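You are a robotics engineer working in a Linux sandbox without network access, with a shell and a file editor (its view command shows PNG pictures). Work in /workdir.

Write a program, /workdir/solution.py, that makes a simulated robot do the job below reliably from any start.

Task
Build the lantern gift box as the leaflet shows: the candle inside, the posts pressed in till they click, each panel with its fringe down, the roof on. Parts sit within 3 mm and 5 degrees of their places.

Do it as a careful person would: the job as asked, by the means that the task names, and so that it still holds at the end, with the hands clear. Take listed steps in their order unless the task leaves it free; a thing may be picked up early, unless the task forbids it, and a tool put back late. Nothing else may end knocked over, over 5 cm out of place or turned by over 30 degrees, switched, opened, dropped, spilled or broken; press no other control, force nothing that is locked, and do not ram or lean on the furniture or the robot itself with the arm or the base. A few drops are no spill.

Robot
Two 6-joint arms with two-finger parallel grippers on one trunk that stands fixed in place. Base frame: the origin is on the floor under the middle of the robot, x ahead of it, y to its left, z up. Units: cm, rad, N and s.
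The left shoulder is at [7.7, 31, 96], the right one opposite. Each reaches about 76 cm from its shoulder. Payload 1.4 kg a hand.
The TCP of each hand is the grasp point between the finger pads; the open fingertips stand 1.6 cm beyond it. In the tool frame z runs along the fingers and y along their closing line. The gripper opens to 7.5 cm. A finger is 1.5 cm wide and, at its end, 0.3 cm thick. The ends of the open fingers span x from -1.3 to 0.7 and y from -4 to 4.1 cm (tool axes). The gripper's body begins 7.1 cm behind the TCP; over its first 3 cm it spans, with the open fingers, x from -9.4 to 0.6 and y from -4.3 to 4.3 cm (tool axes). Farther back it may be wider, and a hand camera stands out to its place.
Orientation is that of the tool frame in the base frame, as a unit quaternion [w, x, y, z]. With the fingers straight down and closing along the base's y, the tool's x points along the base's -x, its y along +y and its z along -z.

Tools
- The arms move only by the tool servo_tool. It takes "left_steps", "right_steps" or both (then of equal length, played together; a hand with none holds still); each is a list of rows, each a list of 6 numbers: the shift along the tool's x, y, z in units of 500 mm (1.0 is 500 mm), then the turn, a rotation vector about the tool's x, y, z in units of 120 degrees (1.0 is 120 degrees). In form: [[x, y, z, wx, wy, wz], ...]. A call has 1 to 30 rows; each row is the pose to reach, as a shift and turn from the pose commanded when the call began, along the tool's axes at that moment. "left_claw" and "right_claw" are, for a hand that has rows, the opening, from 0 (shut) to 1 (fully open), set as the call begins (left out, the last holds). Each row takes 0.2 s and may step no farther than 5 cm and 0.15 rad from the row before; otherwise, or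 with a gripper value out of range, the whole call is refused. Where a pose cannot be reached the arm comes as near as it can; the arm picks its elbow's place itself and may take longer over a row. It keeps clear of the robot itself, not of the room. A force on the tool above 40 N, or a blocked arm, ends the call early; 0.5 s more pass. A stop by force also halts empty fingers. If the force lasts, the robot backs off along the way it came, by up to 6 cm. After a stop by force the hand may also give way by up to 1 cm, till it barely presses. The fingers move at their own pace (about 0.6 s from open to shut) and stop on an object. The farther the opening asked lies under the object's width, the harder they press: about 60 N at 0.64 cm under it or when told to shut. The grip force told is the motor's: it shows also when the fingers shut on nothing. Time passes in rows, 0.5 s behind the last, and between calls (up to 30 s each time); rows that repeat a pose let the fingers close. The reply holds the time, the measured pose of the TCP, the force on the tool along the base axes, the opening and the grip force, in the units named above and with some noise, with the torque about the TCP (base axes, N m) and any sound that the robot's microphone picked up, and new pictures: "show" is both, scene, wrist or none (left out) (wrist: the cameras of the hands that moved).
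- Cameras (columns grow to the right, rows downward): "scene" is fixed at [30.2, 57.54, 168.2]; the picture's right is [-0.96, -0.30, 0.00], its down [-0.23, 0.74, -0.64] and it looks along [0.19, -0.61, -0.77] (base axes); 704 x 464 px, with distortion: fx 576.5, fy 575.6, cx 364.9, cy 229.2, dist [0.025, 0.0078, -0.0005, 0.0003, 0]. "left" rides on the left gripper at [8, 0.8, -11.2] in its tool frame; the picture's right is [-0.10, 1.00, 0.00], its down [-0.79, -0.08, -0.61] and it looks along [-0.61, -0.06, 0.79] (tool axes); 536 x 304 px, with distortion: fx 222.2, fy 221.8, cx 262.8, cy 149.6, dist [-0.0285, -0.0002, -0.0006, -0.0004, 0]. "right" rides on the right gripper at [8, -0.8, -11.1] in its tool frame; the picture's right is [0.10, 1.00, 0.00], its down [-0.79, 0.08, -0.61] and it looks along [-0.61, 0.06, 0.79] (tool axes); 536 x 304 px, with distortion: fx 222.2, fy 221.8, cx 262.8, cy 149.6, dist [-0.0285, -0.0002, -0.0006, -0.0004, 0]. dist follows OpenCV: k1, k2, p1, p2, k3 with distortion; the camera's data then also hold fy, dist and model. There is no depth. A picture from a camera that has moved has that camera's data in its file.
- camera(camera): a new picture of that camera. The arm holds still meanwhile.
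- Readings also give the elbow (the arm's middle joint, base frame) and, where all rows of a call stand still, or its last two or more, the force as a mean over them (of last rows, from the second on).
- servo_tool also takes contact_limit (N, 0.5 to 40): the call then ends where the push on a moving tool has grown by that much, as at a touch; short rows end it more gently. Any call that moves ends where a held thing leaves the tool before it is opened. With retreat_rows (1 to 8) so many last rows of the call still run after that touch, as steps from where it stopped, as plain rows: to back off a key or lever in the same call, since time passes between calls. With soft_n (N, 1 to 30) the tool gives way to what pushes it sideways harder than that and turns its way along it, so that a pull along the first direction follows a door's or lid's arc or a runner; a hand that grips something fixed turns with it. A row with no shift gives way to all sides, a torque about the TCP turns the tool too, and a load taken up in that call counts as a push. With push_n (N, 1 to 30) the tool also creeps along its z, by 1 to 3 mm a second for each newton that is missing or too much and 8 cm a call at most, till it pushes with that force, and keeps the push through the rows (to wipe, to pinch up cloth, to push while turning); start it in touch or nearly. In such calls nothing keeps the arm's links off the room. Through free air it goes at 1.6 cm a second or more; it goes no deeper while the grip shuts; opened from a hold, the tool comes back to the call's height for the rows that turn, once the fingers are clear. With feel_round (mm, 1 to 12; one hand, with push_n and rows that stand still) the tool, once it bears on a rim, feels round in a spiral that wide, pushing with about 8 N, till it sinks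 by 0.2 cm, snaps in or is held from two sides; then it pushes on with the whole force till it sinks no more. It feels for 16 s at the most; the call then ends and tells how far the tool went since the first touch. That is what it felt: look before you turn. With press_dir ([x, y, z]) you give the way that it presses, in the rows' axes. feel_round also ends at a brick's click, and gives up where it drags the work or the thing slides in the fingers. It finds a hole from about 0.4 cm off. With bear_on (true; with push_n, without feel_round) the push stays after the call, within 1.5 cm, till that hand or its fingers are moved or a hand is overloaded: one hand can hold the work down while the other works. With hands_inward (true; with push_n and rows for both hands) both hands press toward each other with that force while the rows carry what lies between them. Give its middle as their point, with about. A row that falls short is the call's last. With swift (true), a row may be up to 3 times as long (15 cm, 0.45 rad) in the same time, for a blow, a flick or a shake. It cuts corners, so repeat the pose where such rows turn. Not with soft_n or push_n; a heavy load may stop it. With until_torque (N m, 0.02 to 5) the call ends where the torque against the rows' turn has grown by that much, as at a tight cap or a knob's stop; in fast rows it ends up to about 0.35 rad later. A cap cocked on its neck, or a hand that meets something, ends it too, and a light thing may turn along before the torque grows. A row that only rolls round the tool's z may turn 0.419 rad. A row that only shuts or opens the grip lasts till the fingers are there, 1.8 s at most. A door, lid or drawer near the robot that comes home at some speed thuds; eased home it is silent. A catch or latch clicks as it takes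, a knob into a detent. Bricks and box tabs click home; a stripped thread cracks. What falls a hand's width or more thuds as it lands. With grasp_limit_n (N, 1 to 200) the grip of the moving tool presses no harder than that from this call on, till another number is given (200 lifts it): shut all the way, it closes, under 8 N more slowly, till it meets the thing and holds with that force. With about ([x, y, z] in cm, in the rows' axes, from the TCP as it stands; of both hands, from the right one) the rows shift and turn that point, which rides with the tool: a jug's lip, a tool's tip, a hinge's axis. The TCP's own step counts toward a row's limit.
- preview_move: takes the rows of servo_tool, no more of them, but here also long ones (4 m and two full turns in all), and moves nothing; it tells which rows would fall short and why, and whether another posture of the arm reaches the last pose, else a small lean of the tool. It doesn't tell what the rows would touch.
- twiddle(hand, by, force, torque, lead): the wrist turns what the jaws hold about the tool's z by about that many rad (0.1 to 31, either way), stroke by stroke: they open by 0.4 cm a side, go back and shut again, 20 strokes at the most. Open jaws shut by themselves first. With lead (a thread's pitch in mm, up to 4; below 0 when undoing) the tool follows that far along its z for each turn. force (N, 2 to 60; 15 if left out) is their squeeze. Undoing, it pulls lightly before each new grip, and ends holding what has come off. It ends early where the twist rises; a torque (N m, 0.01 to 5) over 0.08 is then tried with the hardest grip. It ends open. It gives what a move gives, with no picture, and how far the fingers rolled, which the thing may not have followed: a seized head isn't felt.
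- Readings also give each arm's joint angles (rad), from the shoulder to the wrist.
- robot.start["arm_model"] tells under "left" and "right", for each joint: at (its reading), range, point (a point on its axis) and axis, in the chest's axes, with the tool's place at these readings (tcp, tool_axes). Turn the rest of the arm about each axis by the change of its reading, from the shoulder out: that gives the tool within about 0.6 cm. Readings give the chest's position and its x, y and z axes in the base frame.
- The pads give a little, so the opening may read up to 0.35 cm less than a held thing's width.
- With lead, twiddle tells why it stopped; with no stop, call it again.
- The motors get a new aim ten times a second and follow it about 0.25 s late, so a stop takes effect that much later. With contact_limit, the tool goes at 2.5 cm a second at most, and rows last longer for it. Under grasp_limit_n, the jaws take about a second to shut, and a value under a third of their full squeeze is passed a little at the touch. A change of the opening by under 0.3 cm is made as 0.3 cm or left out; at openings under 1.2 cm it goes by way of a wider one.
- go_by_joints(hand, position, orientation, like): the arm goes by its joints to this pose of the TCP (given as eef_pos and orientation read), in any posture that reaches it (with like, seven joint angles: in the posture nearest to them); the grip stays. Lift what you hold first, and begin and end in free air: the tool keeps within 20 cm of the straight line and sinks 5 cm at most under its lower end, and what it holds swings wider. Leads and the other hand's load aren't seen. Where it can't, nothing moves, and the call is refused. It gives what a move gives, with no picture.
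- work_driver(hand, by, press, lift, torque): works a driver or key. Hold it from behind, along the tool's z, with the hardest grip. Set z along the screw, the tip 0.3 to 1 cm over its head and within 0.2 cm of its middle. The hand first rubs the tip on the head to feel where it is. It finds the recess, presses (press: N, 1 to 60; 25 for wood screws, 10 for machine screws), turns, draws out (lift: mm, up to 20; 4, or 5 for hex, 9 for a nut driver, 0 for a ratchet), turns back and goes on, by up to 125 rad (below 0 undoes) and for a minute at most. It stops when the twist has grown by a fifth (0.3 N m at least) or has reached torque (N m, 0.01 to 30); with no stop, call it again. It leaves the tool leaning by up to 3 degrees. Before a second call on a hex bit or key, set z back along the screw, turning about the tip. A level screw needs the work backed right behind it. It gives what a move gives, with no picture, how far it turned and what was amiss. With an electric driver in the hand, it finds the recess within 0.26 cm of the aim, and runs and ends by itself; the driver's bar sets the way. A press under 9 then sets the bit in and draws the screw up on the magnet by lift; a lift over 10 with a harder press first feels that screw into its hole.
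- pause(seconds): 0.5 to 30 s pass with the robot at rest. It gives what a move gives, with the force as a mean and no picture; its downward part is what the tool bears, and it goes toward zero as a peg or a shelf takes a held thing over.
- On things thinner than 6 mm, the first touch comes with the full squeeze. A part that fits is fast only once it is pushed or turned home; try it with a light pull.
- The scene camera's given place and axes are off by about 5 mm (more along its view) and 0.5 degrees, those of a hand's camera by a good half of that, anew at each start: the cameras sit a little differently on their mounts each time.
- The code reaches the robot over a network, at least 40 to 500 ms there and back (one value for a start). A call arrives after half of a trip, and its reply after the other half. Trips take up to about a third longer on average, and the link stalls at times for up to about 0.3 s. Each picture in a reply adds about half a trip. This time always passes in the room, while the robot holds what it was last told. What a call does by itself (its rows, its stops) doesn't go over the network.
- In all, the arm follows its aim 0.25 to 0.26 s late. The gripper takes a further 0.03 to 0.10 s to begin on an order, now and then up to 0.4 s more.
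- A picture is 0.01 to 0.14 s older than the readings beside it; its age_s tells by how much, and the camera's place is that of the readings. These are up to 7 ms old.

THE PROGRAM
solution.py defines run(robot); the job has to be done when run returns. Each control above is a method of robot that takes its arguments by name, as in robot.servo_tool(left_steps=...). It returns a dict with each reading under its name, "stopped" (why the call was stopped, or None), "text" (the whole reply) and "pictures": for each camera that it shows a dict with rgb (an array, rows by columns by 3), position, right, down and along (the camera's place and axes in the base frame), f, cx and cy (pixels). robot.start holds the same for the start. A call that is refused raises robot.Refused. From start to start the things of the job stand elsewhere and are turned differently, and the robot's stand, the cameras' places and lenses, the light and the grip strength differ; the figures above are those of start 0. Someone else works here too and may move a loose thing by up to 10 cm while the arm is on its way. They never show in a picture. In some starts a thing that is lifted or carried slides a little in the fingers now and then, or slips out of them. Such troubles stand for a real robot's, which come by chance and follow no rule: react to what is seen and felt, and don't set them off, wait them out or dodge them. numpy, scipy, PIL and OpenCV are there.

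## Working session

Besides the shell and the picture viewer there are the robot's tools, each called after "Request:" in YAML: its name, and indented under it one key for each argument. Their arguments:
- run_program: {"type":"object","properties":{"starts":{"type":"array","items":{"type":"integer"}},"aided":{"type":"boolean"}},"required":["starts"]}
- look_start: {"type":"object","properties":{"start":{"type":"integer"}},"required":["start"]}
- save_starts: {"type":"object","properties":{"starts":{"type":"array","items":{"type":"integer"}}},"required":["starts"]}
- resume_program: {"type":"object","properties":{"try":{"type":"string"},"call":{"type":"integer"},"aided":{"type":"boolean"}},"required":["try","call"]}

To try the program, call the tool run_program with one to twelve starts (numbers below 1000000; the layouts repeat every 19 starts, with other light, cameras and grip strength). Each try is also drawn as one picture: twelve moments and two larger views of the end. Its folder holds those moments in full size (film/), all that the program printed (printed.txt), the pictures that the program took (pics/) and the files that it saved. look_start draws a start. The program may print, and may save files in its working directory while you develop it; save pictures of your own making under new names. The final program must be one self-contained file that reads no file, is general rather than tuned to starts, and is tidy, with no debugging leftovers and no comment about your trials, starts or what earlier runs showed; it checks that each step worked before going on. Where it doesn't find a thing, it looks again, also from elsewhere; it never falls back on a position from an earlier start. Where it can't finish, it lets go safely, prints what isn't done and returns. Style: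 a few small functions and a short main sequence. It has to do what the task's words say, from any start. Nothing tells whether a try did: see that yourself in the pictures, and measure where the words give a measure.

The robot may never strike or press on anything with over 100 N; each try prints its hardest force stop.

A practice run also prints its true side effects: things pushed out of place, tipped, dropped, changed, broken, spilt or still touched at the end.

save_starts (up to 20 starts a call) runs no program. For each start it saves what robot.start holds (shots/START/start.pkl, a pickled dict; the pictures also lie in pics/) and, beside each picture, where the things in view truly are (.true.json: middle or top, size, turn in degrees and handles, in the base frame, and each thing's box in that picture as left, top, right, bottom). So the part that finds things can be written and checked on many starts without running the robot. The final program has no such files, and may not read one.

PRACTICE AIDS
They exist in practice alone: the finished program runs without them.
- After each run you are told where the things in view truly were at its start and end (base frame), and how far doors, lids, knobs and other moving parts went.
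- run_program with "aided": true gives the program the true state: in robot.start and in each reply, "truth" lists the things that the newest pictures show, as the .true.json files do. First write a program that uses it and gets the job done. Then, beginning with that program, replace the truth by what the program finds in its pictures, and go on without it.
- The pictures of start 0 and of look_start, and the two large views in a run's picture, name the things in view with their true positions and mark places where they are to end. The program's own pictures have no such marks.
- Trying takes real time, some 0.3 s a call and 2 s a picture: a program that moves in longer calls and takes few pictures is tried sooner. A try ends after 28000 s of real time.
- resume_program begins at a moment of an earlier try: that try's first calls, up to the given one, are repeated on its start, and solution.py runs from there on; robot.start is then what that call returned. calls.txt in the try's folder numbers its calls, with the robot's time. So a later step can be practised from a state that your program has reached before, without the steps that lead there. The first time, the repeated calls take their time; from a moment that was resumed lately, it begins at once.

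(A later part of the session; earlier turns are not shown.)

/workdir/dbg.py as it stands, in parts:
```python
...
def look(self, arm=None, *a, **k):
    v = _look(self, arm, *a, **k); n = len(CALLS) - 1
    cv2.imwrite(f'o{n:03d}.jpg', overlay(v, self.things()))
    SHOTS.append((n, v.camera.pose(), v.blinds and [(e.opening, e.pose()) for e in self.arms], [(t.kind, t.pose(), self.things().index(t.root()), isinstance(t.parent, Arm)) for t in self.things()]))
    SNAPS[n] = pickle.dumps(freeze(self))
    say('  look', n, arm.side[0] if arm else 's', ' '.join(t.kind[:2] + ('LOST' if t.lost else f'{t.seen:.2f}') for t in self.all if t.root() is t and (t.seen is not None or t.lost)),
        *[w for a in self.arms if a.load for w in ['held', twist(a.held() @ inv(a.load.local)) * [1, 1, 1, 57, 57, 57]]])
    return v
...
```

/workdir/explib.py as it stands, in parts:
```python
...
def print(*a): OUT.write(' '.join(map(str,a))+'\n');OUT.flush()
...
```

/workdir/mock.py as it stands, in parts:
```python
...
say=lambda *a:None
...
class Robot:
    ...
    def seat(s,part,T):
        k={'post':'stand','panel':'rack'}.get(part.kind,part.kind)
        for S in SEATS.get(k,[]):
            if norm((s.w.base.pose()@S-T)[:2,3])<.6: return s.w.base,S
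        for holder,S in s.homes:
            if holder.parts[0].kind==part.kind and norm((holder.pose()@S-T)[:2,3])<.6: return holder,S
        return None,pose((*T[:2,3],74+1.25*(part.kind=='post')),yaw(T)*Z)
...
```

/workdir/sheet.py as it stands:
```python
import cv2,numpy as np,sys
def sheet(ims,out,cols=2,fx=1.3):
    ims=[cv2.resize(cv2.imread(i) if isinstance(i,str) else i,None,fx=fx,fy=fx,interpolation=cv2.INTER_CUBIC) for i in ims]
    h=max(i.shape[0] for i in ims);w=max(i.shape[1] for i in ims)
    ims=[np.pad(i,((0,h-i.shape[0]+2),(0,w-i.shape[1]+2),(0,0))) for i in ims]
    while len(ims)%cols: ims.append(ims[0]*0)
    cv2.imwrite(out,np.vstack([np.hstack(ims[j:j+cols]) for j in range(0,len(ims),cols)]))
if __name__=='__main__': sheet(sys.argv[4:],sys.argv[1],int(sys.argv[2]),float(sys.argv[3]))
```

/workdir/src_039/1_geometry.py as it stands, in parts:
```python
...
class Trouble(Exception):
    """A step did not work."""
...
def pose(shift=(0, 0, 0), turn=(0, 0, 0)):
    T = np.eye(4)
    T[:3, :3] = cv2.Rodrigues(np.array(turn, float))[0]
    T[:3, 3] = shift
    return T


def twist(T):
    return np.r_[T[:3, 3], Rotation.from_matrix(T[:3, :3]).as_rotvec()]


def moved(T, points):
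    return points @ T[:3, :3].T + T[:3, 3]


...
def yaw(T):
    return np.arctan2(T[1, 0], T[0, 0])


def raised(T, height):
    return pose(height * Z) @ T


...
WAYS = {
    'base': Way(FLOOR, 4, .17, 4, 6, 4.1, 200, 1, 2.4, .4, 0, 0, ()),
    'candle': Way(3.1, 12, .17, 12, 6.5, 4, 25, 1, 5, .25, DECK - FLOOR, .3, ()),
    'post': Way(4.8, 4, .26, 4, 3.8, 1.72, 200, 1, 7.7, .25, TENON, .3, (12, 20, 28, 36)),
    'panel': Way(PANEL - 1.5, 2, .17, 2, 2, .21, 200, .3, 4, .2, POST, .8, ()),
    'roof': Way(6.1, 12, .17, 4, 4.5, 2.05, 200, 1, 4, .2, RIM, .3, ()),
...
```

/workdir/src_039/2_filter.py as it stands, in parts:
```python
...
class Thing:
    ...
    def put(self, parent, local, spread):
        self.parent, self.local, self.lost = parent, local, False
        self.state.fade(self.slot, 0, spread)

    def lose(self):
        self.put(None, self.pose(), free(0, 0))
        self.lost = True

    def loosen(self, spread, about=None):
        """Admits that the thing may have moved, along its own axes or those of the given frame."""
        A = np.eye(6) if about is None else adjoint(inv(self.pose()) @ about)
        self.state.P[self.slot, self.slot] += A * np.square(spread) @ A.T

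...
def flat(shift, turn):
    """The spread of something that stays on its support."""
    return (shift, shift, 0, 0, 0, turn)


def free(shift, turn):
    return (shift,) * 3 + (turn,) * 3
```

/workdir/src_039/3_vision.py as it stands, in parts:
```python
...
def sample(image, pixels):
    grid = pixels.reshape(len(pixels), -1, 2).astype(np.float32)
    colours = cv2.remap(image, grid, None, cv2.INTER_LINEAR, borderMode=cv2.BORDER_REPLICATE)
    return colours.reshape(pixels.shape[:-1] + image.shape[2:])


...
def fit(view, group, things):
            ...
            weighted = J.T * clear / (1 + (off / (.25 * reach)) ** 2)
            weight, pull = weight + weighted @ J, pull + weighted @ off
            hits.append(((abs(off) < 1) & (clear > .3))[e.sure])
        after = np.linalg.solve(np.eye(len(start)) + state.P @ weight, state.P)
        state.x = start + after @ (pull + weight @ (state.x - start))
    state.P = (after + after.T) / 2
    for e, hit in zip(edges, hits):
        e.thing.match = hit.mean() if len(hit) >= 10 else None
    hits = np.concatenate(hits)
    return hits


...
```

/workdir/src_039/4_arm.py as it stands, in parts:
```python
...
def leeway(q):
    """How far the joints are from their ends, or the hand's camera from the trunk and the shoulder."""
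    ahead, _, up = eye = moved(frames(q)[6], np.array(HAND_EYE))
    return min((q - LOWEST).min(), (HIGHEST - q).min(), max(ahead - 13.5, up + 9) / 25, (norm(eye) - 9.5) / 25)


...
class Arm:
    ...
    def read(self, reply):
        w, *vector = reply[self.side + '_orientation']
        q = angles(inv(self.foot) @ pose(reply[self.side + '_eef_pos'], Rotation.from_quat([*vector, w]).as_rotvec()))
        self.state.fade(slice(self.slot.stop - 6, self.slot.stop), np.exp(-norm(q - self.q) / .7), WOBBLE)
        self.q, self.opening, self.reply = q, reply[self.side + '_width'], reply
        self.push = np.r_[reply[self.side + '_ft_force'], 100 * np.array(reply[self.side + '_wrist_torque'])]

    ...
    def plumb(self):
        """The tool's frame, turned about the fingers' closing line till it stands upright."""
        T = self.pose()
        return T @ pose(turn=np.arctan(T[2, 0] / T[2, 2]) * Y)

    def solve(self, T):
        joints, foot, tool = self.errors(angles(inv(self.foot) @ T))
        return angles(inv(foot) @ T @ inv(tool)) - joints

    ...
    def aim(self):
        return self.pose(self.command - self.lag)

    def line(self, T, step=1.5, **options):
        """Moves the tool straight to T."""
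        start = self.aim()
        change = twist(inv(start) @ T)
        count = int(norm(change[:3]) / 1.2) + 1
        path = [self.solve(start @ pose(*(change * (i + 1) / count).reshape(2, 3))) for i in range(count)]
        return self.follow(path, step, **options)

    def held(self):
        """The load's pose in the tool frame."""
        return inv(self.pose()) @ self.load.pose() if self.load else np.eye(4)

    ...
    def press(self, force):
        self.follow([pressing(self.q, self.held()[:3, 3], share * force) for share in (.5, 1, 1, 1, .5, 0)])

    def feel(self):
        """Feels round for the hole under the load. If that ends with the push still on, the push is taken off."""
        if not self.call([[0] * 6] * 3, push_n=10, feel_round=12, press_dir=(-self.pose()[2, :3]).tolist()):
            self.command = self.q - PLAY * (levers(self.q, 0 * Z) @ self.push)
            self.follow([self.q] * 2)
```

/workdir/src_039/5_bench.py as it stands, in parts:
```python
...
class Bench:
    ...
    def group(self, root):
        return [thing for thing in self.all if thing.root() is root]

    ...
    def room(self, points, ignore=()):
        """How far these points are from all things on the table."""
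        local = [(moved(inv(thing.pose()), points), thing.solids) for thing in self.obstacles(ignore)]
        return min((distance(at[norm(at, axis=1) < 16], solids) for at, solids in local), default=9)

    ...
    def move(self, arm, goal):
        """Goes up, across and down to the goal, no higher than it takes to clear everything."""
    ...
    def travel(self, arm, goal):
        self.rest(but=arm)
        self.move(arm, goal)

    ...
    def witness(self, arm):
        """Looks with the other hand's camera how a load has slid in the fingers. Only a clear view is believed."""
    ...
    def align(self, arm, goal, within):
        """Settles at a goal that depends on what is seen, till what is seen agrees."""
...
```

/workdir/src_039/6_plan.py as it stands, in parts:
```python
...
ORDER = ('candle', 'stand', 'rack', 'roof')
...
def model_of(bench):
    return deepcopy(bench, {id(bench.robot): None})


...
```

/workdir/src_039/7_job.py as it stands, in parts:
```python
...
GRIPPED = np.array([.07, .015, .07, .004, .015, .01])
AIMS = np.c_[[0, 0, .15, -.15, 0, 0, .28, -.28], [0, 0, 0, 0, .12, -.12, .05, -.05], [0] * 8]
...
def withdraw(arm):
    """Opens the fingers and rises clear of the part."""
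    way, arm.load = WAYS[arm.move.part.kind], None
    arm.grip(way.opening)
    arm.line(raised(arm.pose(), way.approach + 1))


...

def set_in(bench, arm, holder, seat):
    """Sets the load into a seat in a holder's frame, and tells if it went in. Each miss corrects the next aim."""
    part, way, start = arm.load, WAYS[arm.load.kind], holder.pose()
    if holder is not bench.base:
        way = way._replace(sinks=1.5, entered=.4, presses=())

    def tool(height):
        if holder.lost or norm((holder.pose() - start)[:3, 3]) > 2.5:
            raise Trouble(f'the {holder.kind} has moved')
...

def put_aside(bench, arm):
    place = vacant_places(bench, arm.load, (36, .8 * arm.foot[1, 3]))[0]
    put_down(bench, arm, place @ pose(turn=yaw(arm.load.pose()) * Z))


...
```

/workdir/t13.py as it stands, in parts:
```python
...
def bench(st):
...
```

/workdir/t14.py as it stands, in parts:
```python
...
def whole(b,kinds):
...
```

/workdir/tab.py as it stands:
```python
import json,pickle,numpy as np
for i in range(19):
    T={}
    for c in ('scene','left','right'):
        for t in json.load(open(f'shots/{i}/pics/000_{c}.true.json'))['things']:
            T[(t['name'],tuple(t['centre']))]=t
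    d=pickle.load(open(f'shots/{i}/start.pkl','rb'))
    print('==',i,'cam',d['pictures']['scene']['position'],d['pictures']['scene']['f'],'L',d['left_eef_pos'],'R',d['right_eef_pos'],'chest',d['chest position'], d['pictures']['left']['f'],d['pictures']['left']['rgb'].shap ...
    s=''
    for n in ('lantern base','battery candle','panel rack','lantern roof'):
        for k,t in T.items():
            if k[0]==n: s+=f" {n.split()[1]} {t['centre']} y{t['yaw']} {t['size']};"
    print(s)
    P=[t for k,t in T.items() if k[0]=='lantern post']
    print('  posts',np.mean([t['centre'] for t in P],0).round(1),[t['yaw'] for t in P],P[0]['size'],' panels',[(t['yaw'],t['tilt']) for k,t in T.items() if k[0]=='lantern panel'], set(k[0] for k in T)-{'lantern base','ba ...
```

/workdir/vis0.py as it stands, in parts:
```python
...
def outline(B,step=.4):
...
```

```bash
cd /workdir && cat t14.py; echo -----; cat rp.py; echo ----; python3 tab.py 2>/dev/null | cut -c1-200
```

```text
# whole plan after a thing was moved: t14.py layout kind x y yaw ...
__name__='x'; exec(open('t13.py').read())
import time
deg=lambda p:f'{p.arm.side[0]}{np.degrees(np.arccos(-p.grasp[2,2])):.0f}'
def whole(b,kinds):
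    out=[]
    try:
        for kind in kinds:
            src=getattr(b,kind);out+=['|']
            for _ in range(9):
                p=choose(b,src);s=p.part.root()
                if p.action is install: p.part.put(b.base,p.seat,free(0,0));out.append(deg(p)+'!'*int(p.cost>.6))
                else:
                    ch=p.seat@inv(p.part.pose());s.put(None,ch@s.pose(),free(0,0));s.drawn=s.drawn+ch[:3,3]
                    out.append(f'D{s.kind[:2]}{ch[:2,3].round().astype(int)}{deg(p)}' if p.action is drag else f'C{s.kind[:2]}{p.seat[:2,3].astype(int)}{deg(p)}')
                if p.part in src.parts and not b.left(src): break
    except Trouble as x: out.append('FAIL '+str(x))
    return out
a=sys.argv[1:]
for i in range(0,len(a),5):
    st,kind,x,y,w=a[i:i+5]; b=bench(int(st)); t0=time.time(); getattr(b,kind).local=pose((float(x),float(y),74),np.radians(float(w))*Z)
    if kind!='base': b.base.local=pose((35,0,74))
    print(a[i:i+5],*whole(b,('base',)*(kind=='base')+ORDER),'%.0fs'%(time.time()-t0),flush=True)
-----
import glob,pickle,sys
for f in sorted(glob.glob('/workdir/src/*.py')): exec(open(f).read())
np.set_printoptions(precision=2,suppress=True,linewidth=200)
from sheet import sheet
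def rdir(n,st=None): return sorted(glob.glob(f'/workdir/runs/{n:03d}_start'+('*' if st is None else str(st))))[0]
def load(n,st=None): return pickle.load(open(rdir(n,st)+'/log.pkl','rb'))
def tool(r,s):
    w,*v=r[s+'_orientation'];return pose(r[s+'_eef_pos'],Rotation.from_quat([*v,w]).as_rotvec())
def lags(C,s):
    foot=pose((6,30 if s=='left' else -30,96));T=tool(C[0][2],s)
    for i,(n,k,r) in enumerate(C):
        if s+'_steps' in k:
            T=T@pose(*(np.array(k[s+'_steps'][-1])*ROW_UNITS).reshape(2,3));q=angles(inv(foot)@tool(r,s));c=angles(inv(foot)@T)
            print(i,len(k[s+'_steps']),'q',(q*1000).round(),'lag',((c-q)*1000).round(),r[s+'_ft_force'])
----
== 0 cam [ 30.2   57.54 168.2 ] 576.5 L [27.34, 44.82, 96.12] R [24.9, -47.88, 100.25] chest [0.01, -0.01, 96.0] 222.2 (304, 536, 3)
 base [44.3, 1.0, 75.2] y-176.0 [13.6, 13.6, 2.4]; candle [67.0, 26.8, 76.8] y-160.0 [4.1, 4.1, 5.6]; rack [50.8, 20.8, 75.2] y-121.0 [10.0, 13.9, 2.4]; roof [55.3, -38.9, 77.5] y16.0 [14.0, 14.0, 7.1
  posts [ 50.3 -16.1  80.5] [-98.0, -98.0, -98.0, -98.0] [1.8, 1.8, 11.4]  panels [(-121.0, 0), (-121.0, 0), (-121.0, 0), (-121.0, 0)] {'yellow gift soap'}
== 1 cam [  2.43  59.28 200.33] 571.8 L [27.36, 44.78, 96.15] R [24.87, -47.74, 96.21] chest [0.01, -0.01, 96.01] 222.2 (304, 536, 3)
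 base [47.3, 4.0, 75.2] y-139.0 [13.6, 13.6, 2.4]; candle [33.2, 13.7, 76.8] y5.0 [4.1, 4.1, 5.6]; rack [54.2, 23.6, 75.2] y-111.0 [10.0, 13.9, 2.4]; roof [48.3, -41.7, 77.5] y-37.0 [14.0, 14.0, 7.1];
  posts [ 49.7 -19.5  80.5] [-113.0, -113.0, -113.0, -113.0] [1.8, 1.8, 11.4]  panels [(-111.0, 0), (-111.0, 0), (-111.0, 0), (-111.0, 0)] {'yellow gift soap', 'post stand', 'red gift tray right inner
== 2 cam [ 23.14  46.37 168.2 ] 621.4 L [29.33, 41.39, 96.14] R [33.03, -21.71, 96.29] chest [0.01, 0.02, 96.01] 222.2 (304, 536, 3)
 base [52.3, -7.2, 75.2] y-86.0 [13.6, 13.6, 2.4]; candle [43.7, 11.1, 76.8] y-104.0 [4.1, 4.1, 5.6]; roof [55.7, -43.5, 77.5] y-15.0 [14.0, 14.0, 7.1];
  posts [ 42.2 -25.7  80.5] [-73.0, -73.0, -73.0, -73.0] [1.8, 1.8, 11.4]  panels [(-79.0, 0), (-79.0, 0), (-79.0, 0), (-79.0, 0)] {'yellow gift soap', 'red gift tray right front ear', 'red gift tray 
== 3 cam [ 30.64  -8.09 187.64] 407.5 L [26.55, 45.52, 96.28] R [25.45, -46.95, 98.13] chest [-0.01, -0.0, 95.99] 222.2 (304, 536, 3)
 base [48.5, 5.6, 75.2] y-27.0 [13.6, 13.6, 2.4]; candle [46.8, 43.7, 76.8] y23.0 [4.1, 4.1, 5.6]; rack [59.7, 24.9, 75.2] y-109.0 [10.0, 13.9, 2.4]; roof [57.0, -40.3, 77.5] y70.0 [14.0, 14.0, 7.1];
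  posts [ 52.2 -18.2  80.5] [-76.0, -76.0, -76.0, -76.0] [1.8, 1.8, 11.4]  panels [(-109.0, 0), (-109.0, 0), (-109.0, 0), (-109.0, 0)] {'yellow gift soap', 'post stand'}
== 4 cam [ 30.34 -53.42 168.74] 505.6 L [25.88, 46.73, 96.21] R [26.42, -45.95, 96.16] chest [-0.0, 0.02, 95.99] 222.2 (304, 536, 3)
 base [53.3, 7.0, 75.2] y-91.0 [13.6, 13.6, 2.4]; candle [45.0, 33.2, 76.8] y-163.0 [4.1, 4.1, 5.6]; rack [41.0, 22.9, 75.2] y-80.0 [10.0, 13.9, 2.4]; roof [54.3, -31.2, 77.5] y-178.0 [14.0, 14.0, 7.1
  posts [50.2 -9.5 80.5] [-115.0, -115.0, -115.0, -115.0] [1.8, 1.8, 11.4]  panels [(-80.0, 0), (-80.0, 0), (-80.0, 0), (-80.0, 0)] {'yellow gift soap'}
== 5 cam [ 30.54   5.27 181.71] 478.4 L [17.68, 53.39, 96.31] R [27.26, 1.24, 96.22] chest [0.01, 0.01, 95.99] 222.2 (304, 536, 3)
 base [62.2, 24.2, 75.2] y-20.0 [13.6, 13.6, 2.4]; candle [61.4, 47.9, 76.8] y-128.0 [4.1, 4.1, 5.6]; rack [43.7, 41.9, 75.2] y-108.0 [10.0, 13.9, 2.4]; roof [48.1, -13.7, 77.5] y-105.0 [14.0, 14.0, 7
  posts [37.6 15.6 80.5] [-93.0, -93.0, -93.0, -93.0] [1.8, 1.8, 11.4]  panels [(-108.0, 0), (-108.0, 0), (-108.0, 0), (-108.0, 0)] {'post stand'}
== 6 cam [ 23.23  15.59 179.09] 338.5 L [26.6, 45.66, 96.23] R [29.65, -15.2, 102.19] chest [0.0, -0.01, 96.01] 222.2 (304, 536, 3)
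 base [45.1, 3.5, 75.2] y140.0 [13.6, 13.6, 2.4]; candle [48.6, 32.2, 76.8] y41.0 [4.1, 4.1, 5.6]; rack [47.5, 20.2, 75.2] y-87.0 [10.0, 13.9, 2.4]; roof [43.9, -30.1, 77.5] y76.0 [14.0, 14.0, 7.1];
  posts [ 49.6 -14.4  80.5] [-83.0, -83.0, -83.0, -83.0] [1.8, 1.8, 11.4]  panels [(-87.0, 0), (-87.0, 0), (-87.0, 0), (-87.0, 0)] {'yellow gift soap', 'post stand', 'red gift tray right inner wall'}
== 7 cam [ 19.09  87.16 177.84] 628.0 L [32.52, 22.39, 99.45] R [28.46, -42.53, 95.96] chest [-0.0, -0.01, 96.01] 222.2 (304, 536, 3)
 base [36.3, 10.5, 75.2] y78.0 [13.6, 13.6, 2.4]; candle [56.8, 19.4, 76.8] y104.0 [4.1, 4.1, 5.6]; rack [43.7, 26.2, 75.2] y-82.0 [10.0, 13.9, 2.4]; roof [46.0, -20.6, 77.5] y124.0 [14.0, 14.0, 7.1];
  posts [52.4 -0.2 80.5] [-70.0, -70.0, -70.0, -70.0] [1.8, 1.8, 11.4]  panels [(-82.0, 0), (-82.0, 0), (-82.0, 0), (-82.0, 0)] {'post stand'}
== 8 cam [ 25.53  70.76 155.27] 466.5 L [26.97, 45.38, 96.15] R [25.41, -47.51, 96.2] chest [0.01, -0.01, 95.99] 222.2 (304, 536, 3)
 base [44.2, 1.3, 75.2] y-114.0 [13.6, 13.6, 2.4]; candle [51.0, 45.1, 76.8] y46.0 [4.1, 4.1, 5.6]; rack [46.3, 20.2, 75.2] y-125.0 [10.0, 13.9, 2.4]; roof [45.3, -32.1, 77.5] y0.0 [14.0, 14.0, 7.1];
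  posts [ 53.4 -15.2  80.5] [-87.0, -87.0, -87.0, -87.0] [1.8, 1.8, 11.4]  panels [(-125.0, 0), (-125.0, 0), (-125.0, 0), (-125.0, 0)] {'yellow gift soap', 'red gift tray right inner wall'}
== 9 cam [ 12.64 -63.37 159.31] 449.3 L [27.65, 44.37, 96.27] R [24.75, -48.51, 96.24] chest [-0.02, -0.0, 96.0] 222.2 (304, 536, 3)
 base [63.8, 5.4, 75.2] y-92.0 [13.6, 13.6, 2.4]; candle [52.0, -4.0, 76.8] y85.0 [4.1, 4.1, 5.6]; rack [44.3, 16.6, 75.2] y-102.0 [10.0, 13.9, 2.4]; roof [57.1, -39.7, 77.5] y73.0 [14.0, 14.0, 7.1];
  posts [ 51.8 -19.8  80.5] [-104.0, -104.0, -104.0, -104.0] [1.8, 1.8, 11.4]  panels [(-102.0, 0), (-102.0, 0), (-102.0, 0), (-102.0, 0)] {'yellow gift soap', 'red gift tray right inner wall', 'red g
== 10 cam [ 25.31  59.38 167.35] 456.2 L [25.14, 48.02, 96.2] R [27.37, -45.08, 99.56] chest [-0.01, -0.0, 96.01] 222.2 (304, 536, 3)
 base [52.0, 9.5, 75.2] y33.0 [13.6, 13.6, 2.4]; candle [51.0, 46.1, 76.8] y-34.0 [4.1, 4.1, 5.6]; rack [49.3, 27.8, 75.2] y-105.0 [10.0, 13.9, 2.4]; roof [60.2, -33.5, 77.5] y65.0 [14.0, 14.0, 7.1];
  posts [50.4 -9.  80.5] [-76.0, -76.0, -76.0, -76.0] [1.8, 1.8, 11.4]  panels [(-105.0, 0), (-105.0, 0), (-105.0, 0), (-105.0, 0)] {'yellow gift soap'}
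== 11 cam [ 23.09  16.07 183.78] 486.7 L [26.7, 45.76, 96.12] R [30.07, -14.22, 96.32] chest [-0.0, 0.0, 96.0] 222.2 (304, 536, 3)
 base [54.2, 4.1, 75.2] y-51.0 [13.6, 13.6, 2.4]; candle [47.8, 47.0, 76.8] y62.0 [4.1, 4.1, 5.6]; rack [45.4, 23.4, 75.2] y-68.0 [10.0, 13.9, 2.4]; roof [57.5, -36.6, 77.5] y99.0 [14.0, 14.0, 7.1];
  posts [ 52.  -13.7  80.5] [-98.0, -98.0, -98.0, -98.0] [1.8, 1.8, 11.4]  panels [(-68.0, 0), (-68.0, 0), (-68.0, 0), (-68.0, 0)] {'yellow gift soap', 'post stand', 'red gift tray right inner wall'}
== 12 cam [ 25.12 -57.76 147.98] 628.0 L [27.49, 44.63, 96.13] R [28.76, -16.99, 99.57] chest [0.0, 0.01, 96.02] 222.2 (304, 536, 3)
 base [46.7, -5.0, 75.2] y-5.0 [13.6, 13.6, 2.4]; candle [61.0, 18.4, 76.8] y91.0 [4.1, 4.1, 5.6]; rack [45.9, 15.7, 75.2] y-77.0 [10.0, 13.9, 2.4]; roof [65.5, -4.8, 77.5] y5.0 [14.0, 14.0, 7.1];
  posts [ 55.4 -21.9  80.5] [-117.0, -117.0, -117.0, -117.0] [1.8, 1.8, 11.4]  panels [(-77.0, 0), (-77.0, 0), (-77.0, 0), (-77.0, 0)] {'yellow gift soap', 'post stand', 'red gift tray right inner wal
== 13 cam [  6.02 134.6  192.24] 628.0 L [25.1, 47.71, 100.74] R [31.41, -11.15, 96.32] chest [-0.0, -0.01, 96.01] 222.2 (304, 536, 3)
 base [41.6, 4.3, 75.2] y178.0 [13.6, 13.6, 2.4]; candle [58.7, 30.3, 76.8] y28.0 [4.1, 4.1, 5.6]; rack [45.4, 24.6, 75.2] y-118.0 [10.0, 13.9, 2.4]; roof [41.9, -30.4, 77.5] y146.0 [14.0, 14.0, 7.1];
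  posts [66.1 -2.7 80.5] [-94.0, -94.0, -94.0, -94.0] [1.8, 1.8, 11.4]  panels [(-118.0, 0), (-118.0, 0), (-118.0, 0), (-118.0, 0)] {'yellow gift soap', 'post stand'}
== 14 cam [ 27.72  80.05 197.45] 628.0 L [24.64, 48.41, 96.24] R [27.43, -44.21, 100.62] chest [-0.0, 0.0, 96.01] 222.2 (304, 536, 3)
 base [52.0, 9.1, 75.2] y-173.0 [13.6, 13.6, 2.4]; candle [68.2, 34.4, 76.8] y-138.0 [4.1, 4.1, 5.6]; rack [52.3, 29.1, 75.2] y-118.0 [10.0, 13.9, 2.4]; roof [52.6, -26.3, 77.5] y-46.0 [14.0, 14.0, 7.
  posts [53.5 -8.9 80.5] [-80.0, -80.0, -80.0, -80.0] [1.8, 1.8, 11.4]  panels [(-118.0, 0), (-118.0, 0), (-118.0, 0), (-118.0, 0)] {'yellow gift soap'}
== 15 cam [ 39.15  67.57 160.08] 496.1 L [24.82, 47.86, 101.05] R [27.44, -44.55, 96.26] chest [-0.01, -0.01, 96.0] 222.2 (304, 536, 3)
 base [51.7, 7.8, 75.2] y112.0 [13.6, 13.6, 2.4]; candle [54.2, 41.5, 76.8] y-39.0 [4.1, 4.1, 5.6]; rack [45.1, 26.0, 75.2] y-75.0 [10.0, 13.9, 2.4]; roof [34.4, -23.1, 77.5] y-25.0 [14.0, 14.0, 7.1];
  posts [56.5 -9.3 80.5] [-63.0, -63.0, -63.0, -63.0] [1.8, 1.8, 11.4]  panels [(-75.0, 0), (-75.0, 0), (-75.0, 0), (-75.0, 0)] {'yellow gift soap'}
== 16 cam [ 20.06  45.5  169.08] 505.8 L [28.1, 43.29, 96.3] R [33.64, -20.57, 96.29] chest [-0.0, 0.0, 96.02] 222.2 (304, 536, 3)
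 base [48.8, -3.4, 75.2] y-25.0 [13.6, 13.6, 2.4]; candle [50.1, 33.9, 76.8] y-12.0 [4.1, 4.1, 5.6]; rack [57.0, 16.7, 75.2] y-104.0 [10.0, 13.9, 2.4]; roof [50.6, -39.0, 77.5] y-29.0 [14.0, 14.0, 7.1
  posts [ 51.1 -19.4  80.5] [-92.0, -92.0, -92.0, -92.0] [1.8, 1.8, 11.4]  panels [(-104.0, 0), (-104.0, 0), (-104.0, 0), (-104.0, 0)] {'yellow gift soap', 'post stand', 'red gift tray right inner wal
== 17 cam [ 18.03  90.97 177.04] 628.0 L [27.69, 43.92, 96.08] R [28.38, -17.55, 101.56] chest [-0.0, -0.01, 96.01] 222.2 (304, 536, 3)
 base [52.6, 0.9, 75.2] y176.0 [13.6, 13.6, 2.4]; candle [37.4, 26.8, 76.8] y-2.0 [4.1, 4.1, 5.6]; rack [57.2, 18.0, 75.2] y-69.0 [10.0, 13.9, 2.4]; roof [41.0, -38.8, 77.5] y-151.0 [14.0, 14.0, 7.1];
  posts [ 47.8 -17.8  80.5] [-103.0, -103.0, -103.0, -103.0] [1.8, 1.8, 11.4]  panels [(-69.0, 0), (-69.0, 0), (-69.0, 0), (-69.0, 0)] {'yellow gift soap', 'post stand', 'red gift tray right inner wal
== 18 cam [ -8.58  59.84 190.74] 592.5 L [29.06, 41.96, 96.05] R [22.62, -50.37, 96.33] chest [-0.01, 0.0, 96.03] 222.2 (304, 536, 3)
 base [68.0, -7.3, 75.2] y-85.0 [13.6, 13.6, 2.4]; candle [51.5, -11.9, 76.8] y79.0 [4.1, 4.1, 5.6]; rack [51.1, 12.4, 75.2] y-74.0 [10.0, 13.9, 2.4]; roof [60.1, -44.7, 77.5] y-171.0 [14.0, 14.0, 7.1
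  posts [ 49.3 -24.4  80.5] [-59.0, -59.0, -59.0, -59.0] [1.8, 1.8, 11.4]  panels [(-74.0, 0), (-74.0, 0), (-74.0, 0), (-74.0, 0)] {'yellow gift soap', 'post stand', 'red gift tray right inner wall', 
```

```bash
cd /workdir && cat t13.py | head -20; cat > t27.py <<'EOF'
# planner on random layouts: t27.py first last
import sys,time
ARGS=sys.argv[1:];sys.argv=sys.argv[:1]
exec(open('t14.py').read())
L=[bench(i) for i in range(19)]
KINDS=('base','stand','rack','roof','candle')
def layout(seed):
    R=np.random.default_rng(seed)
    while True:
        b=model_of(L[R.integers(19)]);shift=np.r_[R.normal(0,2),R.normal(0,3),0]
        for k in KINDS:
            T=getattr(L[R.integers(19)] if R.random()<.5 else b,k).pose()
            w={'stand':R.uniform(-125,-55),'rack':R.uniform(-127,-60)}.get(k,R.uniform(-180,180))
            getattr(b,k).local=pose(T[:3,3]+shift+np.r_[R.uniform(-3,3,2),0],np.radians(w)*Z)
        P={k:getattr(b,k).pose()[:3,3] for k in KINDS}
        lim=dict(base=69,stand=67,rack=61,roof=67,candle=69)
        if all(32<P[k][0]<lim[k] and abs(P[k][1])<49 for k in KINDS) and all(b.room(moved(t.pose(),t.outline[::3,:3]),b.group(t))>2 for t in b.loose): return b
for seed in range(int(ARGS[0]),int(ARGS[1])):
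    b=layout(seed);t0=time.time();where=' '.join('%s%d,%d'%(k[:2],*getattr(b,k).pose()[:2,3]) for k in KINDS)
    print(seed,where,*whole(b,('base',)+ORDER),'%.0fs'%(time.time()-t0),flush=True)
EOF
(OMP_NUM_THREADS=1 timeout 560 python3 t27.py 0 40 > /tmp/r0.txt 2>&1 &) ; OMP_NUM_THREADS=1 timeout 560 python3 t27.py 40 80 > /tmp/r1.txt 2>&1; cat /tmp/r0.txt /tmp/r1.txt | wc -l; grep -h -E 'FAIL|Error|!' /tmp/r0.txt /tmp/r1.txt | cut -c1-230
```

```text
# how often can a thing that was moved by up to 10 cm not be taken?
exec(open('rp.py').read())
import json
NAMES = dict(base='lantern base', stand='lantern post', rack='lantern panel', roof='lantern roof', candle='battery candle')
class R: pass
def bench(st):
    r=R();r.start=pickle.load(open(f'shots/{st%19}/start.pkl','rb'));b=Bench(r)
    T=sum([json.load(open(f))['things'] for f in glob.glob(f'shots/{st%19}/pics/*.true.json')],[])
    for root in b.loose:
        L={tuple(t['centre']):t for t in T if t['name']==NAMES[root.kind]}
        H=[t for t in T if t['name']=={'stand':'post stand','rack':'panel rack'}.get(root.kind)]
        if not L: root.put(None,pose((61.4,47.9,74)),free(0,0));continue
        c=H[0]['centre'] if H else np.mean(list(L),0);root.put(None,pose((c[0],c[1],74),Z*np.radians(list(L.values())[0]['yaw'])),free(0,0))
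    return b
if __name__=='__main__':
  kind=sys.argv[1]; rng=np.random.default_rng(0); n=0; bad=[]
  for st in range(19):
    b=bench(st); t=getattr(b,kind); home=t.local
    if kind!='base': b.base.local=pose((35,0,74))
    if kind=='roof':
43
15 ba44,4 st65,2 ra42,25 ro47,-36 ca47,48 | Cba[33  4]l10 | l10 | Dst[-11   8]l50 l20 l20 l25 Dst[10 -7]r60 l40! | l10 l10 l10 l10 | r10 127s
40 ba42,-6 st62,-4 ra42,14 ro40,-32 ca57,15 | Cba[33 -7]l10 | l20 | Dst[-10   0]r40 r20 r30 r30 Dst[8 0]r35 r35 | l10 l30! l25 l10 | r10 97s
```

```bash
cd /workdir && cat /tmp/r0.txt /tmp/r1.txt | awk '{print $1,$NF}' | paste -sd' '; grep -h -E 'Dst|Dro|Cro|Cca' /tmp/r0.txt /tmp/r1.txt | cut -c1-200 | head -20
```

```text
0 10s 1 10s 2 89s 3 22s 4 15s 5 14s 6 13s 7 17s 8 13s 9 23s 10 11s 11 95s 12 13s 13 24s 14 13s 15 127s 16 14s 40 97s 41 15s 42 28s 43 14s 44 10s 45 19s 46 24s 47 13s 48 18s 49 15s 50 21s 51 14s 52 15s 53 11s 54 15s 55 16s 56 19s 57 31s 58 16s 59 16s 60 18s 61 26s 62 23s 63 17s 64 20s 65 23s
2 ba47,0 st66,-6 ra54,28 ro60,-43 ca33,12 | Cba[36 -1]l10 | l10 | Dst[-11  -8]r45 r15 r25 r25 Dst[10  7]r40 r40 | Dra[-4 -1]l10 l10 l10 l25 Dra[2 1]l10 l20 | r30 89s
3 ba46,8 st47,-10 ra44,26 ro58,-31 ca65,24 | Cba[34  3]l10 | Cca[33 21]l40 l10 | r15 r15 r15 r15 | l10 l10 l10 l10 | r20 22s
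9 ba42,5 st49,-23 ra57,17 ro66,-2 ca65,36 | Cba[36  0]l10 | Cca[36 24]l35 l10 | r15 r15 r15 r15 | Dra[-10  -1]l10 l10 l10 l20 Dra[8 1]l10 l15 | Cro[ 33 -30]l60 r10 23s
11 ba50,6 st64,-5 ra47,28 ro59,-37 ca50,42 | Cba[36  0]l10 | l10 | Dst[-11  -8]r40 r15 r25 r25 Dst[10  7]r35 r35 | l15 l10 l10 l15 | r25 95s
13 ba34,9 st50,-20 ra59,20 ro38,-37 ca68,35 | Cba[36  0]l10 | Cca[36 24]l40 l10 | r15 r15 r20 r15 | Dra[-8  6]l15 l10 l10 l20 Dra[ 7 -5]l10 l15 | r10 24s
15 ba44,4 st65,2 ra42,25 ro47,-36 ca47,48 | Cba[33  4]l10 | l10 | Dst[-11   8]l50 l20 l20 l25 Dst[10 -7]r60 l40! | l10 l10 l10 l10 | r10 127s
40 ba42,-6 st62,-4 ra42,14 ro40,-32 ca57,15 | Cba[33 -7]l10 | l20 | Dst[-10   0]r40 r20 r30 r30 Dst[8 0]r35 r35 | l10 l30! l25 l10 | r10 97s
42 ba65,-3 st51,-8 ra54,19 ro56,-37 ca58,31 | Dst[-6 -4]r20 Cba[36  3]r50 | l20 | r20 r15 r15 Dst[4 3]r15 r15 | Dra[-4 -1]l10 l10 l10 l25 Dra[2 0]l10 l15 | r20 28s
45 ba63,1 st51,-17 ra44,15 ro52,-40 ca66,30 | Cba[36  0]r45 | Cca[33 24]l35 l10 | r15 r15 r20 r20 | l15 l10 l10 l15 | r10 19s
50 ba51,10 st50,-9 ra51,30 ro58,-43 ca67,37 | Cba[34  1]l10 | Cca[36 24]l40 l10 | r15 r20 r20 r20 | l10 l10 l10 l25 | r25 21s
57 ba42,4 st57,-4 ra44,45 ro44,-40 ca60,33 | Cba[36  0]l10 | l25 | Dst[-8 -6]r25 r15 r15 r20 Dst[7 5]r20 r20 | l10 l15 l15 l10 | r10 31s
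61 ba34,10 st60,-8 ra49,24 ro35,-19 ca36,28 | Cba[36  1]r10 | l10 | Dst[-6 -4]r30 r15 r25 r25 Dst[4 3]r25 r25 | l10 l15 l15 l15 | r10 26s
62 ba37,10 st53,-2 ra44,22 ro47,-20 ca58,20 | Cba[33 -4]l10 | l25 | Dst[-3  2]r30 l20 r30 l30 Dst[ 2 -1]r20 r20 | l25 l20 l10 l10 | r10 23s
64 ba62,3 st50,-16 ra41,20 ro55,-32 ca62,46 | Cba[36  0]l35 | Cca[33 31]l35 l10 | r15 r15 r15 r15 | l15 l15 l10 l10 | r10 20s
65 ba45,8 st52,-11 ra39,26 ro39,-32 ca68,28 | Cba[36  0]l10 | Cca[36 16]l40 l10 | r15 r20 r25 r25 | l15 l15 l10 l10 | r10 23s
```

```bash
cd /workdir && ls -d runs/0[2-4]*_start* | wc -l; grep -H -E 'held thing left|slipped out' runs/*/out.txt | awk -F: '{print $1}' | sort -u | while read f; do echo "$f $(grep -B40 -m1 -E 'held thing left|slipped out' $f | grep '^PLAN' | tail -1 | cut -c1-60)"; done; cat runs/*/out.txt | grep TROUBLE | cut -c1-60 | sed 's/[0-9]\+/N/g' | sort | uniq -c | sort -rn | head -30; cat ev.py
```

```text
153
runs/005_start0/out.txt 
runs/019_start87/out.txt PLAN 274 t563 roof right 0.17 lean 15 [ 57.44 -36.5 ] [36.1 
runs/021_start100/out.txt PLAN 17 t45 base left -0.24 lean 25 carry [63.06 25.29] [34.
runs/021_start108/out.txt PLAN 16 t41 base left -0.55 lean 10 carry [41.8   4.25] [37.
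runs/027_start114/out.txt PLAN 16 t38 base right -0.53 lean 10 carry [44.86  1.45] [36
runs/027_start116/out.txt PLAN 16 t40 base right -0.12 lean 35 carry [52.59 -6.74] [33
runs/027_start127/out.txt PLAN 16 t42 base left -0.54 lean 10 carry [42.35  3.9 ] [36.
runs/028_start163/out.txt PLAN 16 t47 base left -0.46 lean 10 carry [53.3  5. ] [36.  
runs/030_start183/out.txt PLAN 294 t608 roof right 0.03 lean 10 install [ 37.4  -23.35
runs/030_start185/out.txt PLAN 16 t44 base left -0.53 lean 10 carry [52.57 10.14] [36.
runs/032_start200/out.txt PLAN 16 t40 base left -0.54 lean 10 carry [52.15  9.63] [33.
runs/033_start217/out.txt PLAN 16 t44 base left -0.56 lean 10 carry [43.55  1.52] [36.
runs/034_start229/out.txt PLAN 16 t46 base left -0.55 lean 10 carry [47.56  4.96] [36.
runs/034_start234/out.txt PLAN 16 t38 base left -0.56 lean 10 carry [44.9   3.55] [36.
runs/038_start250/out.txt PLAN 288 t571 roof right 0.12 lean 15 install [ 56.26 -41.31
runs/039_start251/out.txt PLAN 254 t557 roof right 0.09 lean 10 install [ 55.25 -31.1 
runs/040_start268/out.txt PLAN 16 t41 base right -0.54 lean 10 carry [52.24 -7.32] [33
     23 TROUBLE out of reach
     20 TROUBLE the panel does not go in
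     13 TROUBLE the base has moved
     12 TROUBLE the base slipped out
      9 TROUBLE the post does not go in
      8 TROUBLE the candle has moved
      5 TROUBLE the roof has moved
      5 TROUBLE the candle is not between the fingers
      4 TROUBLE the roof slipped out
      4 TROUBLE the candle does not go in
      4 TROUBLE the base is not between the fingers
      3 TROUBLE the post is nowhere to be seen
      3 TROUBLE the panel is nowhere to be seen
      3 TROUBLE the panel has moved
      3 TROUBLE the fingers missed the roof
      3 TROUBLE the fingers missed the panel
      3 TROUBLE the base is out of reach
      2 TROUBLE the stand is out of reach
      2 TROUBLE stopped in row N (right hand): the force on the tool
      1 TROUBLE the rack has moved
      1 TROUBLE the post did not stay in its place
      1 TROUBLE the panel did not stay in its place
      1 TROUBLE the base is nowhere to be seen
      1 TROUBLE stopped in row N (left hand): the held thing left th
# ev.py RUN [start]: outside events (things moved by others, slides in the fingers), from the truth in the log
exec(open('rp.py').read())
def things(r):
    T=r.get('truth') or []
    return T.get('things',[]) if isinstance(T,dict) else T
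for d in sorted(glob.glob(f'runs/{int(sys.argv[1]):03d}_start'+(sys.argv[2] if sys.argv[2:] else '*'))):
    try: C=pickle.load(open(d+'/log.pkl','rb'))[0]
    except Exception as e: print(d,'no log');continue
    last={};out=[];near={};rel=None
    for i,(n,k,r) in enumerate(C):
        if 'left_eef_pos' not in r: continue
        H={s:tool(r,s) for s in('left','right')}
        for name in last: near[name]=min([near[name]]+[norm(h[:3,3]-last[name][1]) for h in H.values()])
        for t in things(r):
            c=np.array(t['centre'])
            if t['name'] in('lantern base','battery candle','panel rack','post stand','lantern roof'):
                if t['name'] in last and norm(c-last[t['name']][1])>1.2 and near[t['name']]>(9.5 if t['name'] in('panel rack','post stand') else 6.5) and abs(c[2]-last[t['name']][1][2])<.3:
                    out.append(f"MOVED {t['name']} {last[t['name']][0]}-{i} {last[t['name']][1][:2]}->{c[:2]} yaw {last[t['name']][2]}->{t['yaw']}")
                last[t['name']]=(i,c,t['yaw']);near[t['name']]=min(norm(h[:3,3]-c) for h in H.values())
        if r.get('heard','') and 'thud' in r['heard']: out.append(f'thud {i}')
        if r['stopped'] and 'left the tool' in r['stopped']: out.append(f'LEFT {i}')
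    prev=np.zeros(6)
    for l in open(d+'/out.txt'):
        if 'took' in l: prev=np.zeros(6);kind=l.split()[1]
        if ' held [' in l:
            h=np.array(l.split('held [')[1].strip(' ]\n').split(),float)
            if abs(h-prev)[:3].max()>.25 or abs(h-prev)[3:].max()>2: out.append(f'slide {kind} {l.split()[1]} {h-prev}')
            prev=h
    print(d[5:],*out,sep='\n    ')
```

```bash
cd /workdir && cat ed.py && cat dbg.py && python3 - <<'EOF'
import re
p='src/7_job.py';s=open(p).read()
a=s.index('def set_in(');b=s.index('def put_aside(')
new='''class Seating:
    """An arm's load on its way into a seat, which is a pose in a holder's frame."""

    def __init__(self, arm, holder, seat):
        self.arm, self.part, self.holder, self.seat = arm, arm.load, holder, seat
        self.way, self.start, self.aim = WAYS[self.part.kind], holder.pose(), 0 * Z
        if holder.kind != 'base':
            self.way = self.way._replace(sinks=1.5, entered=.4, presses=())

    def tool(self, height):
        """The tool's pose that holds the part so high over its seat."""
        if self.holder.lost or norm((self.holder.pose() - self.start)[:3, 3]) > 2.5:
            raise Trouble(f'the {self.holder.kind} has moved')
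        return self.holder.pose() @ self.seat @ pose(self.aim + height * Z) @ inv(self.arm.held())

    def offset(self):
        foot = self.part.foot
        return (moved(inv(self.holder.pose() @ self.seat) @ self.part.pose(), foot) - foot).mean(0)

    def entered(self):
        return self.offset()[2] < self.way.sinks - self.way.entered

    def rel(self):  #D
        return twist(inv(self.holder.pose() @ self.seat) @ self.part.pose()) * [1, 1, 1, 57, 57, 57]  #D
  #D
    def lower(self, wanted):
        """Lowers the part, pressing a post till it clicks. Returns how far it came down from the wanted offset."""
        arm, way = self.arm, self.way
        arm.line(self.tool(way.sinks - 2 * way.entered), step=.4)
        say('  down', self.rel())  #D
        miss = (self.offset() - wanted).clip(-.25, .25) * (1, 1, 0)
        if self.entered():
            arm.line(self.tool(0 if way.presses else -.6), contact_limit=10)
        elif way.presses and abs(miss).max() < .25:
            arm.feel()
            say('  felt', self.rel(), arm.snapped)  #D
        for force in way.presses:
            if self.entered() and not arm.snapped:
                arm.press(force)
                say('  press', force, self.rel(), arm.snapped)  #D
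        return miss

    def is_home(self, bench):
        """Looks where the part has got to. A post counts only if it was heard to click."""
        if self.arm.snapped:
            shift = (self.part.pose() - self.holder.pose() @ self.seat)[:3, 3] * (1, 1, 0)
            self.holder.local = pose(shift) @ self.holder.local
        self.holder.loosen(flat(.15, .01))
        self.part.loosen(self.way.give * GRIPPED, self.arm.plumb())
        bench.look(self.arm)
        say('  end', self.rel())  #D
        return self.arm.snapped if self.way.presses else abs(self.offset()).max() < .45

    def leave(self, bench):
        """Lets go of the seated part and checks that it stays."""
        self.part.put(self.holder, self.seat, free(.08, .01))
        withdraw(self.arm)
        bench.look(self.arm)
        say('  left at', bench.state.x[self.part.slot] * [1, 1, 1, 57, 57, 57], self.part.match)  #D
        if self.part.match is not None and self.part.match < .4:
            self.part.lose()
            raise Trouble(f'the {self.part.kind} did not stay in its place')


def set_in(bench, arm, holder, seat):
    """Sets the load into a seat, and tells if it went in. Each miss corrects the next aim."""
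    seating, drift = Seating(arm, holder, seat), 0 * Z
    part, top = seating.part, seating.way.sinks
    if leeway(arm.solve(seating.tool(top + .6))) < 0:
        return False
    part.holes.append((holder, seat))
    bench.travel(arm, seating.tool(top + 2.5))
    bench.look(arm)
    if holder is bench.base and (part.seen or 0) < .75:
        bench.witness(arm)
    arm.snapped = False
    for wanted in moved(pose(turn=yaw(arm.move.grasp) * Z), AIMS):
        seating.aim = wanted - drift
        bench.align(arm, lambda: seating.tool(top + .6), .12)
        say('  hover', seating.rel(), 'aim', wanted[:2], 'drift', drift[:2])  #D
        drift = drift + .6 * seating.lower(wanted)
        if seating.is_home(bench):
            seating.leave(bench)
            return True
        print(f'The {part.kind} missed its seat.')
        arm.line(raised(arm.pose(), max(0, top + 1.2 - seating.offset()[2])))
        if holder is bench.base:
            bench.witness(arm)
            if norm((arm.held() @ arm.move.grasp)[:3, 3] * (2, 1, 1)) > 2:
                break
    return False


'''
open(p,'w').write(s[:a]+new+s[b:])
p='src/3_vision.py';s=open(p).read()
s=s.replace('''    hits = np.concatenate(hits)
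    return hits
''','''    return np.concatenate(hits)
''')
s=s.replace('''    grid = pixels.reshape(len(pixels), -1, 2).astype(np.float32)
    colours = cv2.remap(image, grid, None,''','''    spots = pixels.reshape(len(pixels), -1, 2).astype(np.float32)
    colours = cv2.remap(image, spots, None,''')
open(p,'w').write(s)
EOF
./mk.sh && (python3 mock.py 4 & python3 mock.py 13 drop:roof:1:6 move:candle:40:4:-5; wait) 2>&1 | tail -12 | cut -c1-600
```

```text
def edit(f,*pairs):
    f='/workdir/src/'+[n for n in __import__('os').listdir('/workdir/src') if n.startswith(str(f))][0]
    s=open(f).read()
    for a,b in pairs:
        assert s.count(a)==1,(f,a,s.count(a))
        s=s.replace(a,b)
    open(f,'w').write(s)
def swap(f,first,nxt,new):
    f='/workdir/src/'+[n for n in __import__('os').listdir('/workdir/src') if n.startswith(str(f))][0]
    s=open(f).read();a=s.index(first);b=s.index(nxt,a+1) if nxt else len(s)
    open(f,'w').write(s[:a]+new+s[b:])


# ================= development only
import pickle, time, traceback
np.set_printoptions(precision=2, suppress=True, linewidth=200)
OUT = open('out.txt', 'w'); CALLS = []
def say(*a): OUT.write(' '.join(f'{x:.2f}' if isinstance(x, float) else str(x) for x in a) + '\n'); OUT.flush()
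NAMES = dict(base='lantern base', stand='lantern post', rack='lantern panel', roof='lantern roof', candle='battery candle')
class Spy:
    def __init__(s, robot):
        s.r, s.start, s.Refused, s.truth = robot, robot.start, robot.Refused, {}; CALLS.append(('start', {}, robot.start)); s.note(robot.start)
    def note(s, r):
        T = r.get('truth') or []
        if isinstance(T, dict): T = T.get('things', [])
        for n in set(t['name'] for t in T): s.truth[n] = [t for t in T if t['name'] == n]
    def __getattr__(s, name):
        def call(**k):
            r = getattr(s.r, name)(**k); CALLS.append((name, k, r)); s.note(r)
            extra = {a: b for a, b in r.items() if not (a in ('stopped', 'text', 'clock', 'truth', 'pictures') or a.startswith(('left', 'right', 'chest')))}
            extra.pop('taken', 0); extra.pop('stops so far', 0)
            if r['stopped'] or extra: say('   !', len(CALLS) - 1, r['stopped'], extra)
            return r
        return call
def overlay(v, things, fx=1.5):
    im = cv2.resize(np.clip(v.image[..., ::-1] * 255, 0, 255).astype(np.uint8), None, fx=fx, fy=fx, interpolation=cv2.INTER_CUBIC)
    bodies = v.blinds + [(t.solids, t.pose()) for t in things]
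    for t in things:
        e = Edges(v, t, bodies)
        if not len(e.index): continue
        u, _ = e.locate(); off, cl = e.measure(u, 2)
        for a, ok in zip(u, (abs(off) < 1) & (cl > .3)): cv2.circle(im, tuple((((a + .5) * fx - .5) * 16).astype(int)), 11, (0, 255, 0) if ok else (255, 0, 255), -1, cv2.LINE_AA, 4)
    return im
SHOTS = []; SNAPS = {}
def nodes(b): return b.arms + [b.camera] + [a.camera for a in b.arms] + b.all
def freeze(b):
    N = nodes(b); ix = lambda t: None if t is None else N.index(t)
    return dict(x=b.state.x, P=b.state.P, busy=[ix(a) for a in b.busy], more=[(t.drawn, [(ix(h), l) for h, l in t.holes]) for t in N[2:]], moves=[a.move and (ix(a.move.part), a.move.grasp, a.move.seat, a.move.action.__name__) for a in b.arms], things=[(ix(t.parent), t.local, t.lost) for t in N[2:]], arms=[(a.q, a.command, a.lag, a.opening, ix(a.load)) for a in b.arms])
def restore(b, d):
    N = nodes(b); get = lambda i: None if i is None else N[i]
    b.state.x, b.state.P, b.busy = d['x'], d['P'], {get(i) for i in d['busy']}
    for t, (p, l, lost) in zip(N[2:], d['things']): t.parent, t.local, t.lost = get(p), l, lost
    for a, (q, c, l, o, i) in zip(b.arms, d['arms']): a.q, a.command, a.lag, a.opening, a.load = q, c, l, o, get(i)
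    for t, (drawn, holes) in zip(N[2:], d.get('more', [])): t.drawn, t.holes = drawn, [(get(h), l) for h, l in holes] or t.holes
    for a, m in zip(b.arms, d.get('moves', [])): a.move = m and Plan(0, a, get(m[0]), m[1], m[2], globals()[m[3]])
def thaw(robot, folder, n):
    C, _, S = pickle.load(open(f'/workdir/runs/{folder}/log.pkl', 'rb')); now = robot.start
    robot.start = C[0][2]; b = Bench(robot); robot.start = now; restore(b, pickle.loads(S[n]))
    return b
_look = Bench.look
def look(self, arm=None, *a, **k):
    v = _look(self, arm, *a, **k); n = len(CALLS) - 1
    cv2.imwrite(f'o{n:03d}.jpg', overlay(v, self.things()))
    SHOTS.append((n, v.camera.pose(), v.blinds and [(e.opening, e.pose()) for e in self.arms], [(t.kind, t.pose(), self.things().index(t.root()), isinstance(t.parent, Arm)) for t in self.things()]))
    SNAPS[n] = pickle.dumps(freeze(self))
    say('  look', n, arm.side[0] if arm else 's', ' '.join(t.kind[:2] + ('LOST' if t.lost else f'{t.seen:.2f}') for t in self.all if t.root() is t and (t.seen is not None or t.lost)),
        *[w for a in self.arms if a.load for w in ['held', twist(a.held() @ inv(a.load.local)) * [1, 1, 1, 57, 57, 57]]])
    return v
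Bench.look = look
_settle = Arm.settle
def settle(self, T, *a, **k):
    n = len(CALLS); s = _settle(self, T, *a, **k); say('  settle', len(CALLS) - 1, 'x%d' % (len(CALLS) - n), self.miss(T)); return s
Arm.settle = settle
def tell_plan(p): say('PLAN', len(CALLS) - 1, 't%d' % CALLS[-1][2].get('clock', 0), p.part.kind, p.arm.side, p.cost, 'lean %d' % round(np.degrees(np.arccos(-p.grasp[2, 2]))), p.action.__name__, p.part.pose()[:2, 3], p.seat[:2, 3])
def place_by_truth(b):
    for t in b.loose:
        L = b.robot.truth.get(NAMES[t.kind])
        if L: c = np.mean([a['centre'] for a in L], 0); t.put(None, pose([c[0], c[1], 74], Z * np.radians(L[0]['yaw'])), flat(.5, .03))
def tell(b, *kinds):
    for k in kinds:
        say('   true', k, [(t['centre'], t['yaw'], t['tilt']) for t in b.robot.truth.get(NAMES.get(k, 'lantern ' + k), [])])
_run = run
def run(robot):
    try: _run(Spy(robot))
    except Exception: say(traceback.format_exc()); raise
    finally:
        say('calls', len(CALLS), 'clock', CALLS[-1][2].get('clock'), 'cpu', time.process_time())
        pickle.dump((CALLS, SHOTS, SNAPS), open('log.pkl', 'wb'))
16 base l15 carry|35 candle l5 install|55 post r15 install|79 post r15 install|100 post r20 install|121 post r25 install|142 panel l10 install|165 panel l10 install|185 panel l15 install|205 panel l15 install|225 roof r10 install|
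The lantern is built.
4 [] installed 10 calls 250
16 base l10 carry|35 candle l20 install|TROUBLE the candle has moved|43 candle l35 carry|59 candle l10 install|79 post r50 drag|94 post r30 install|115 post r25 install|136 post r30 install|157 post r45 drag|170 post r45 install|191 panel l10 install|213 panel l10 install|234 panel l10 install|255 panel l10 install|276 roof r20 install|TROUBLE the roof slipped out|295 roof l10 install|
Trouble: the candle has moved.
Trouble: the roof slipped out.
The lantern is built.
13 [['drop', 'roof', '1', '6'], ['move', 'candle', '40', '4', '-5']] installed 10 calls 319
```

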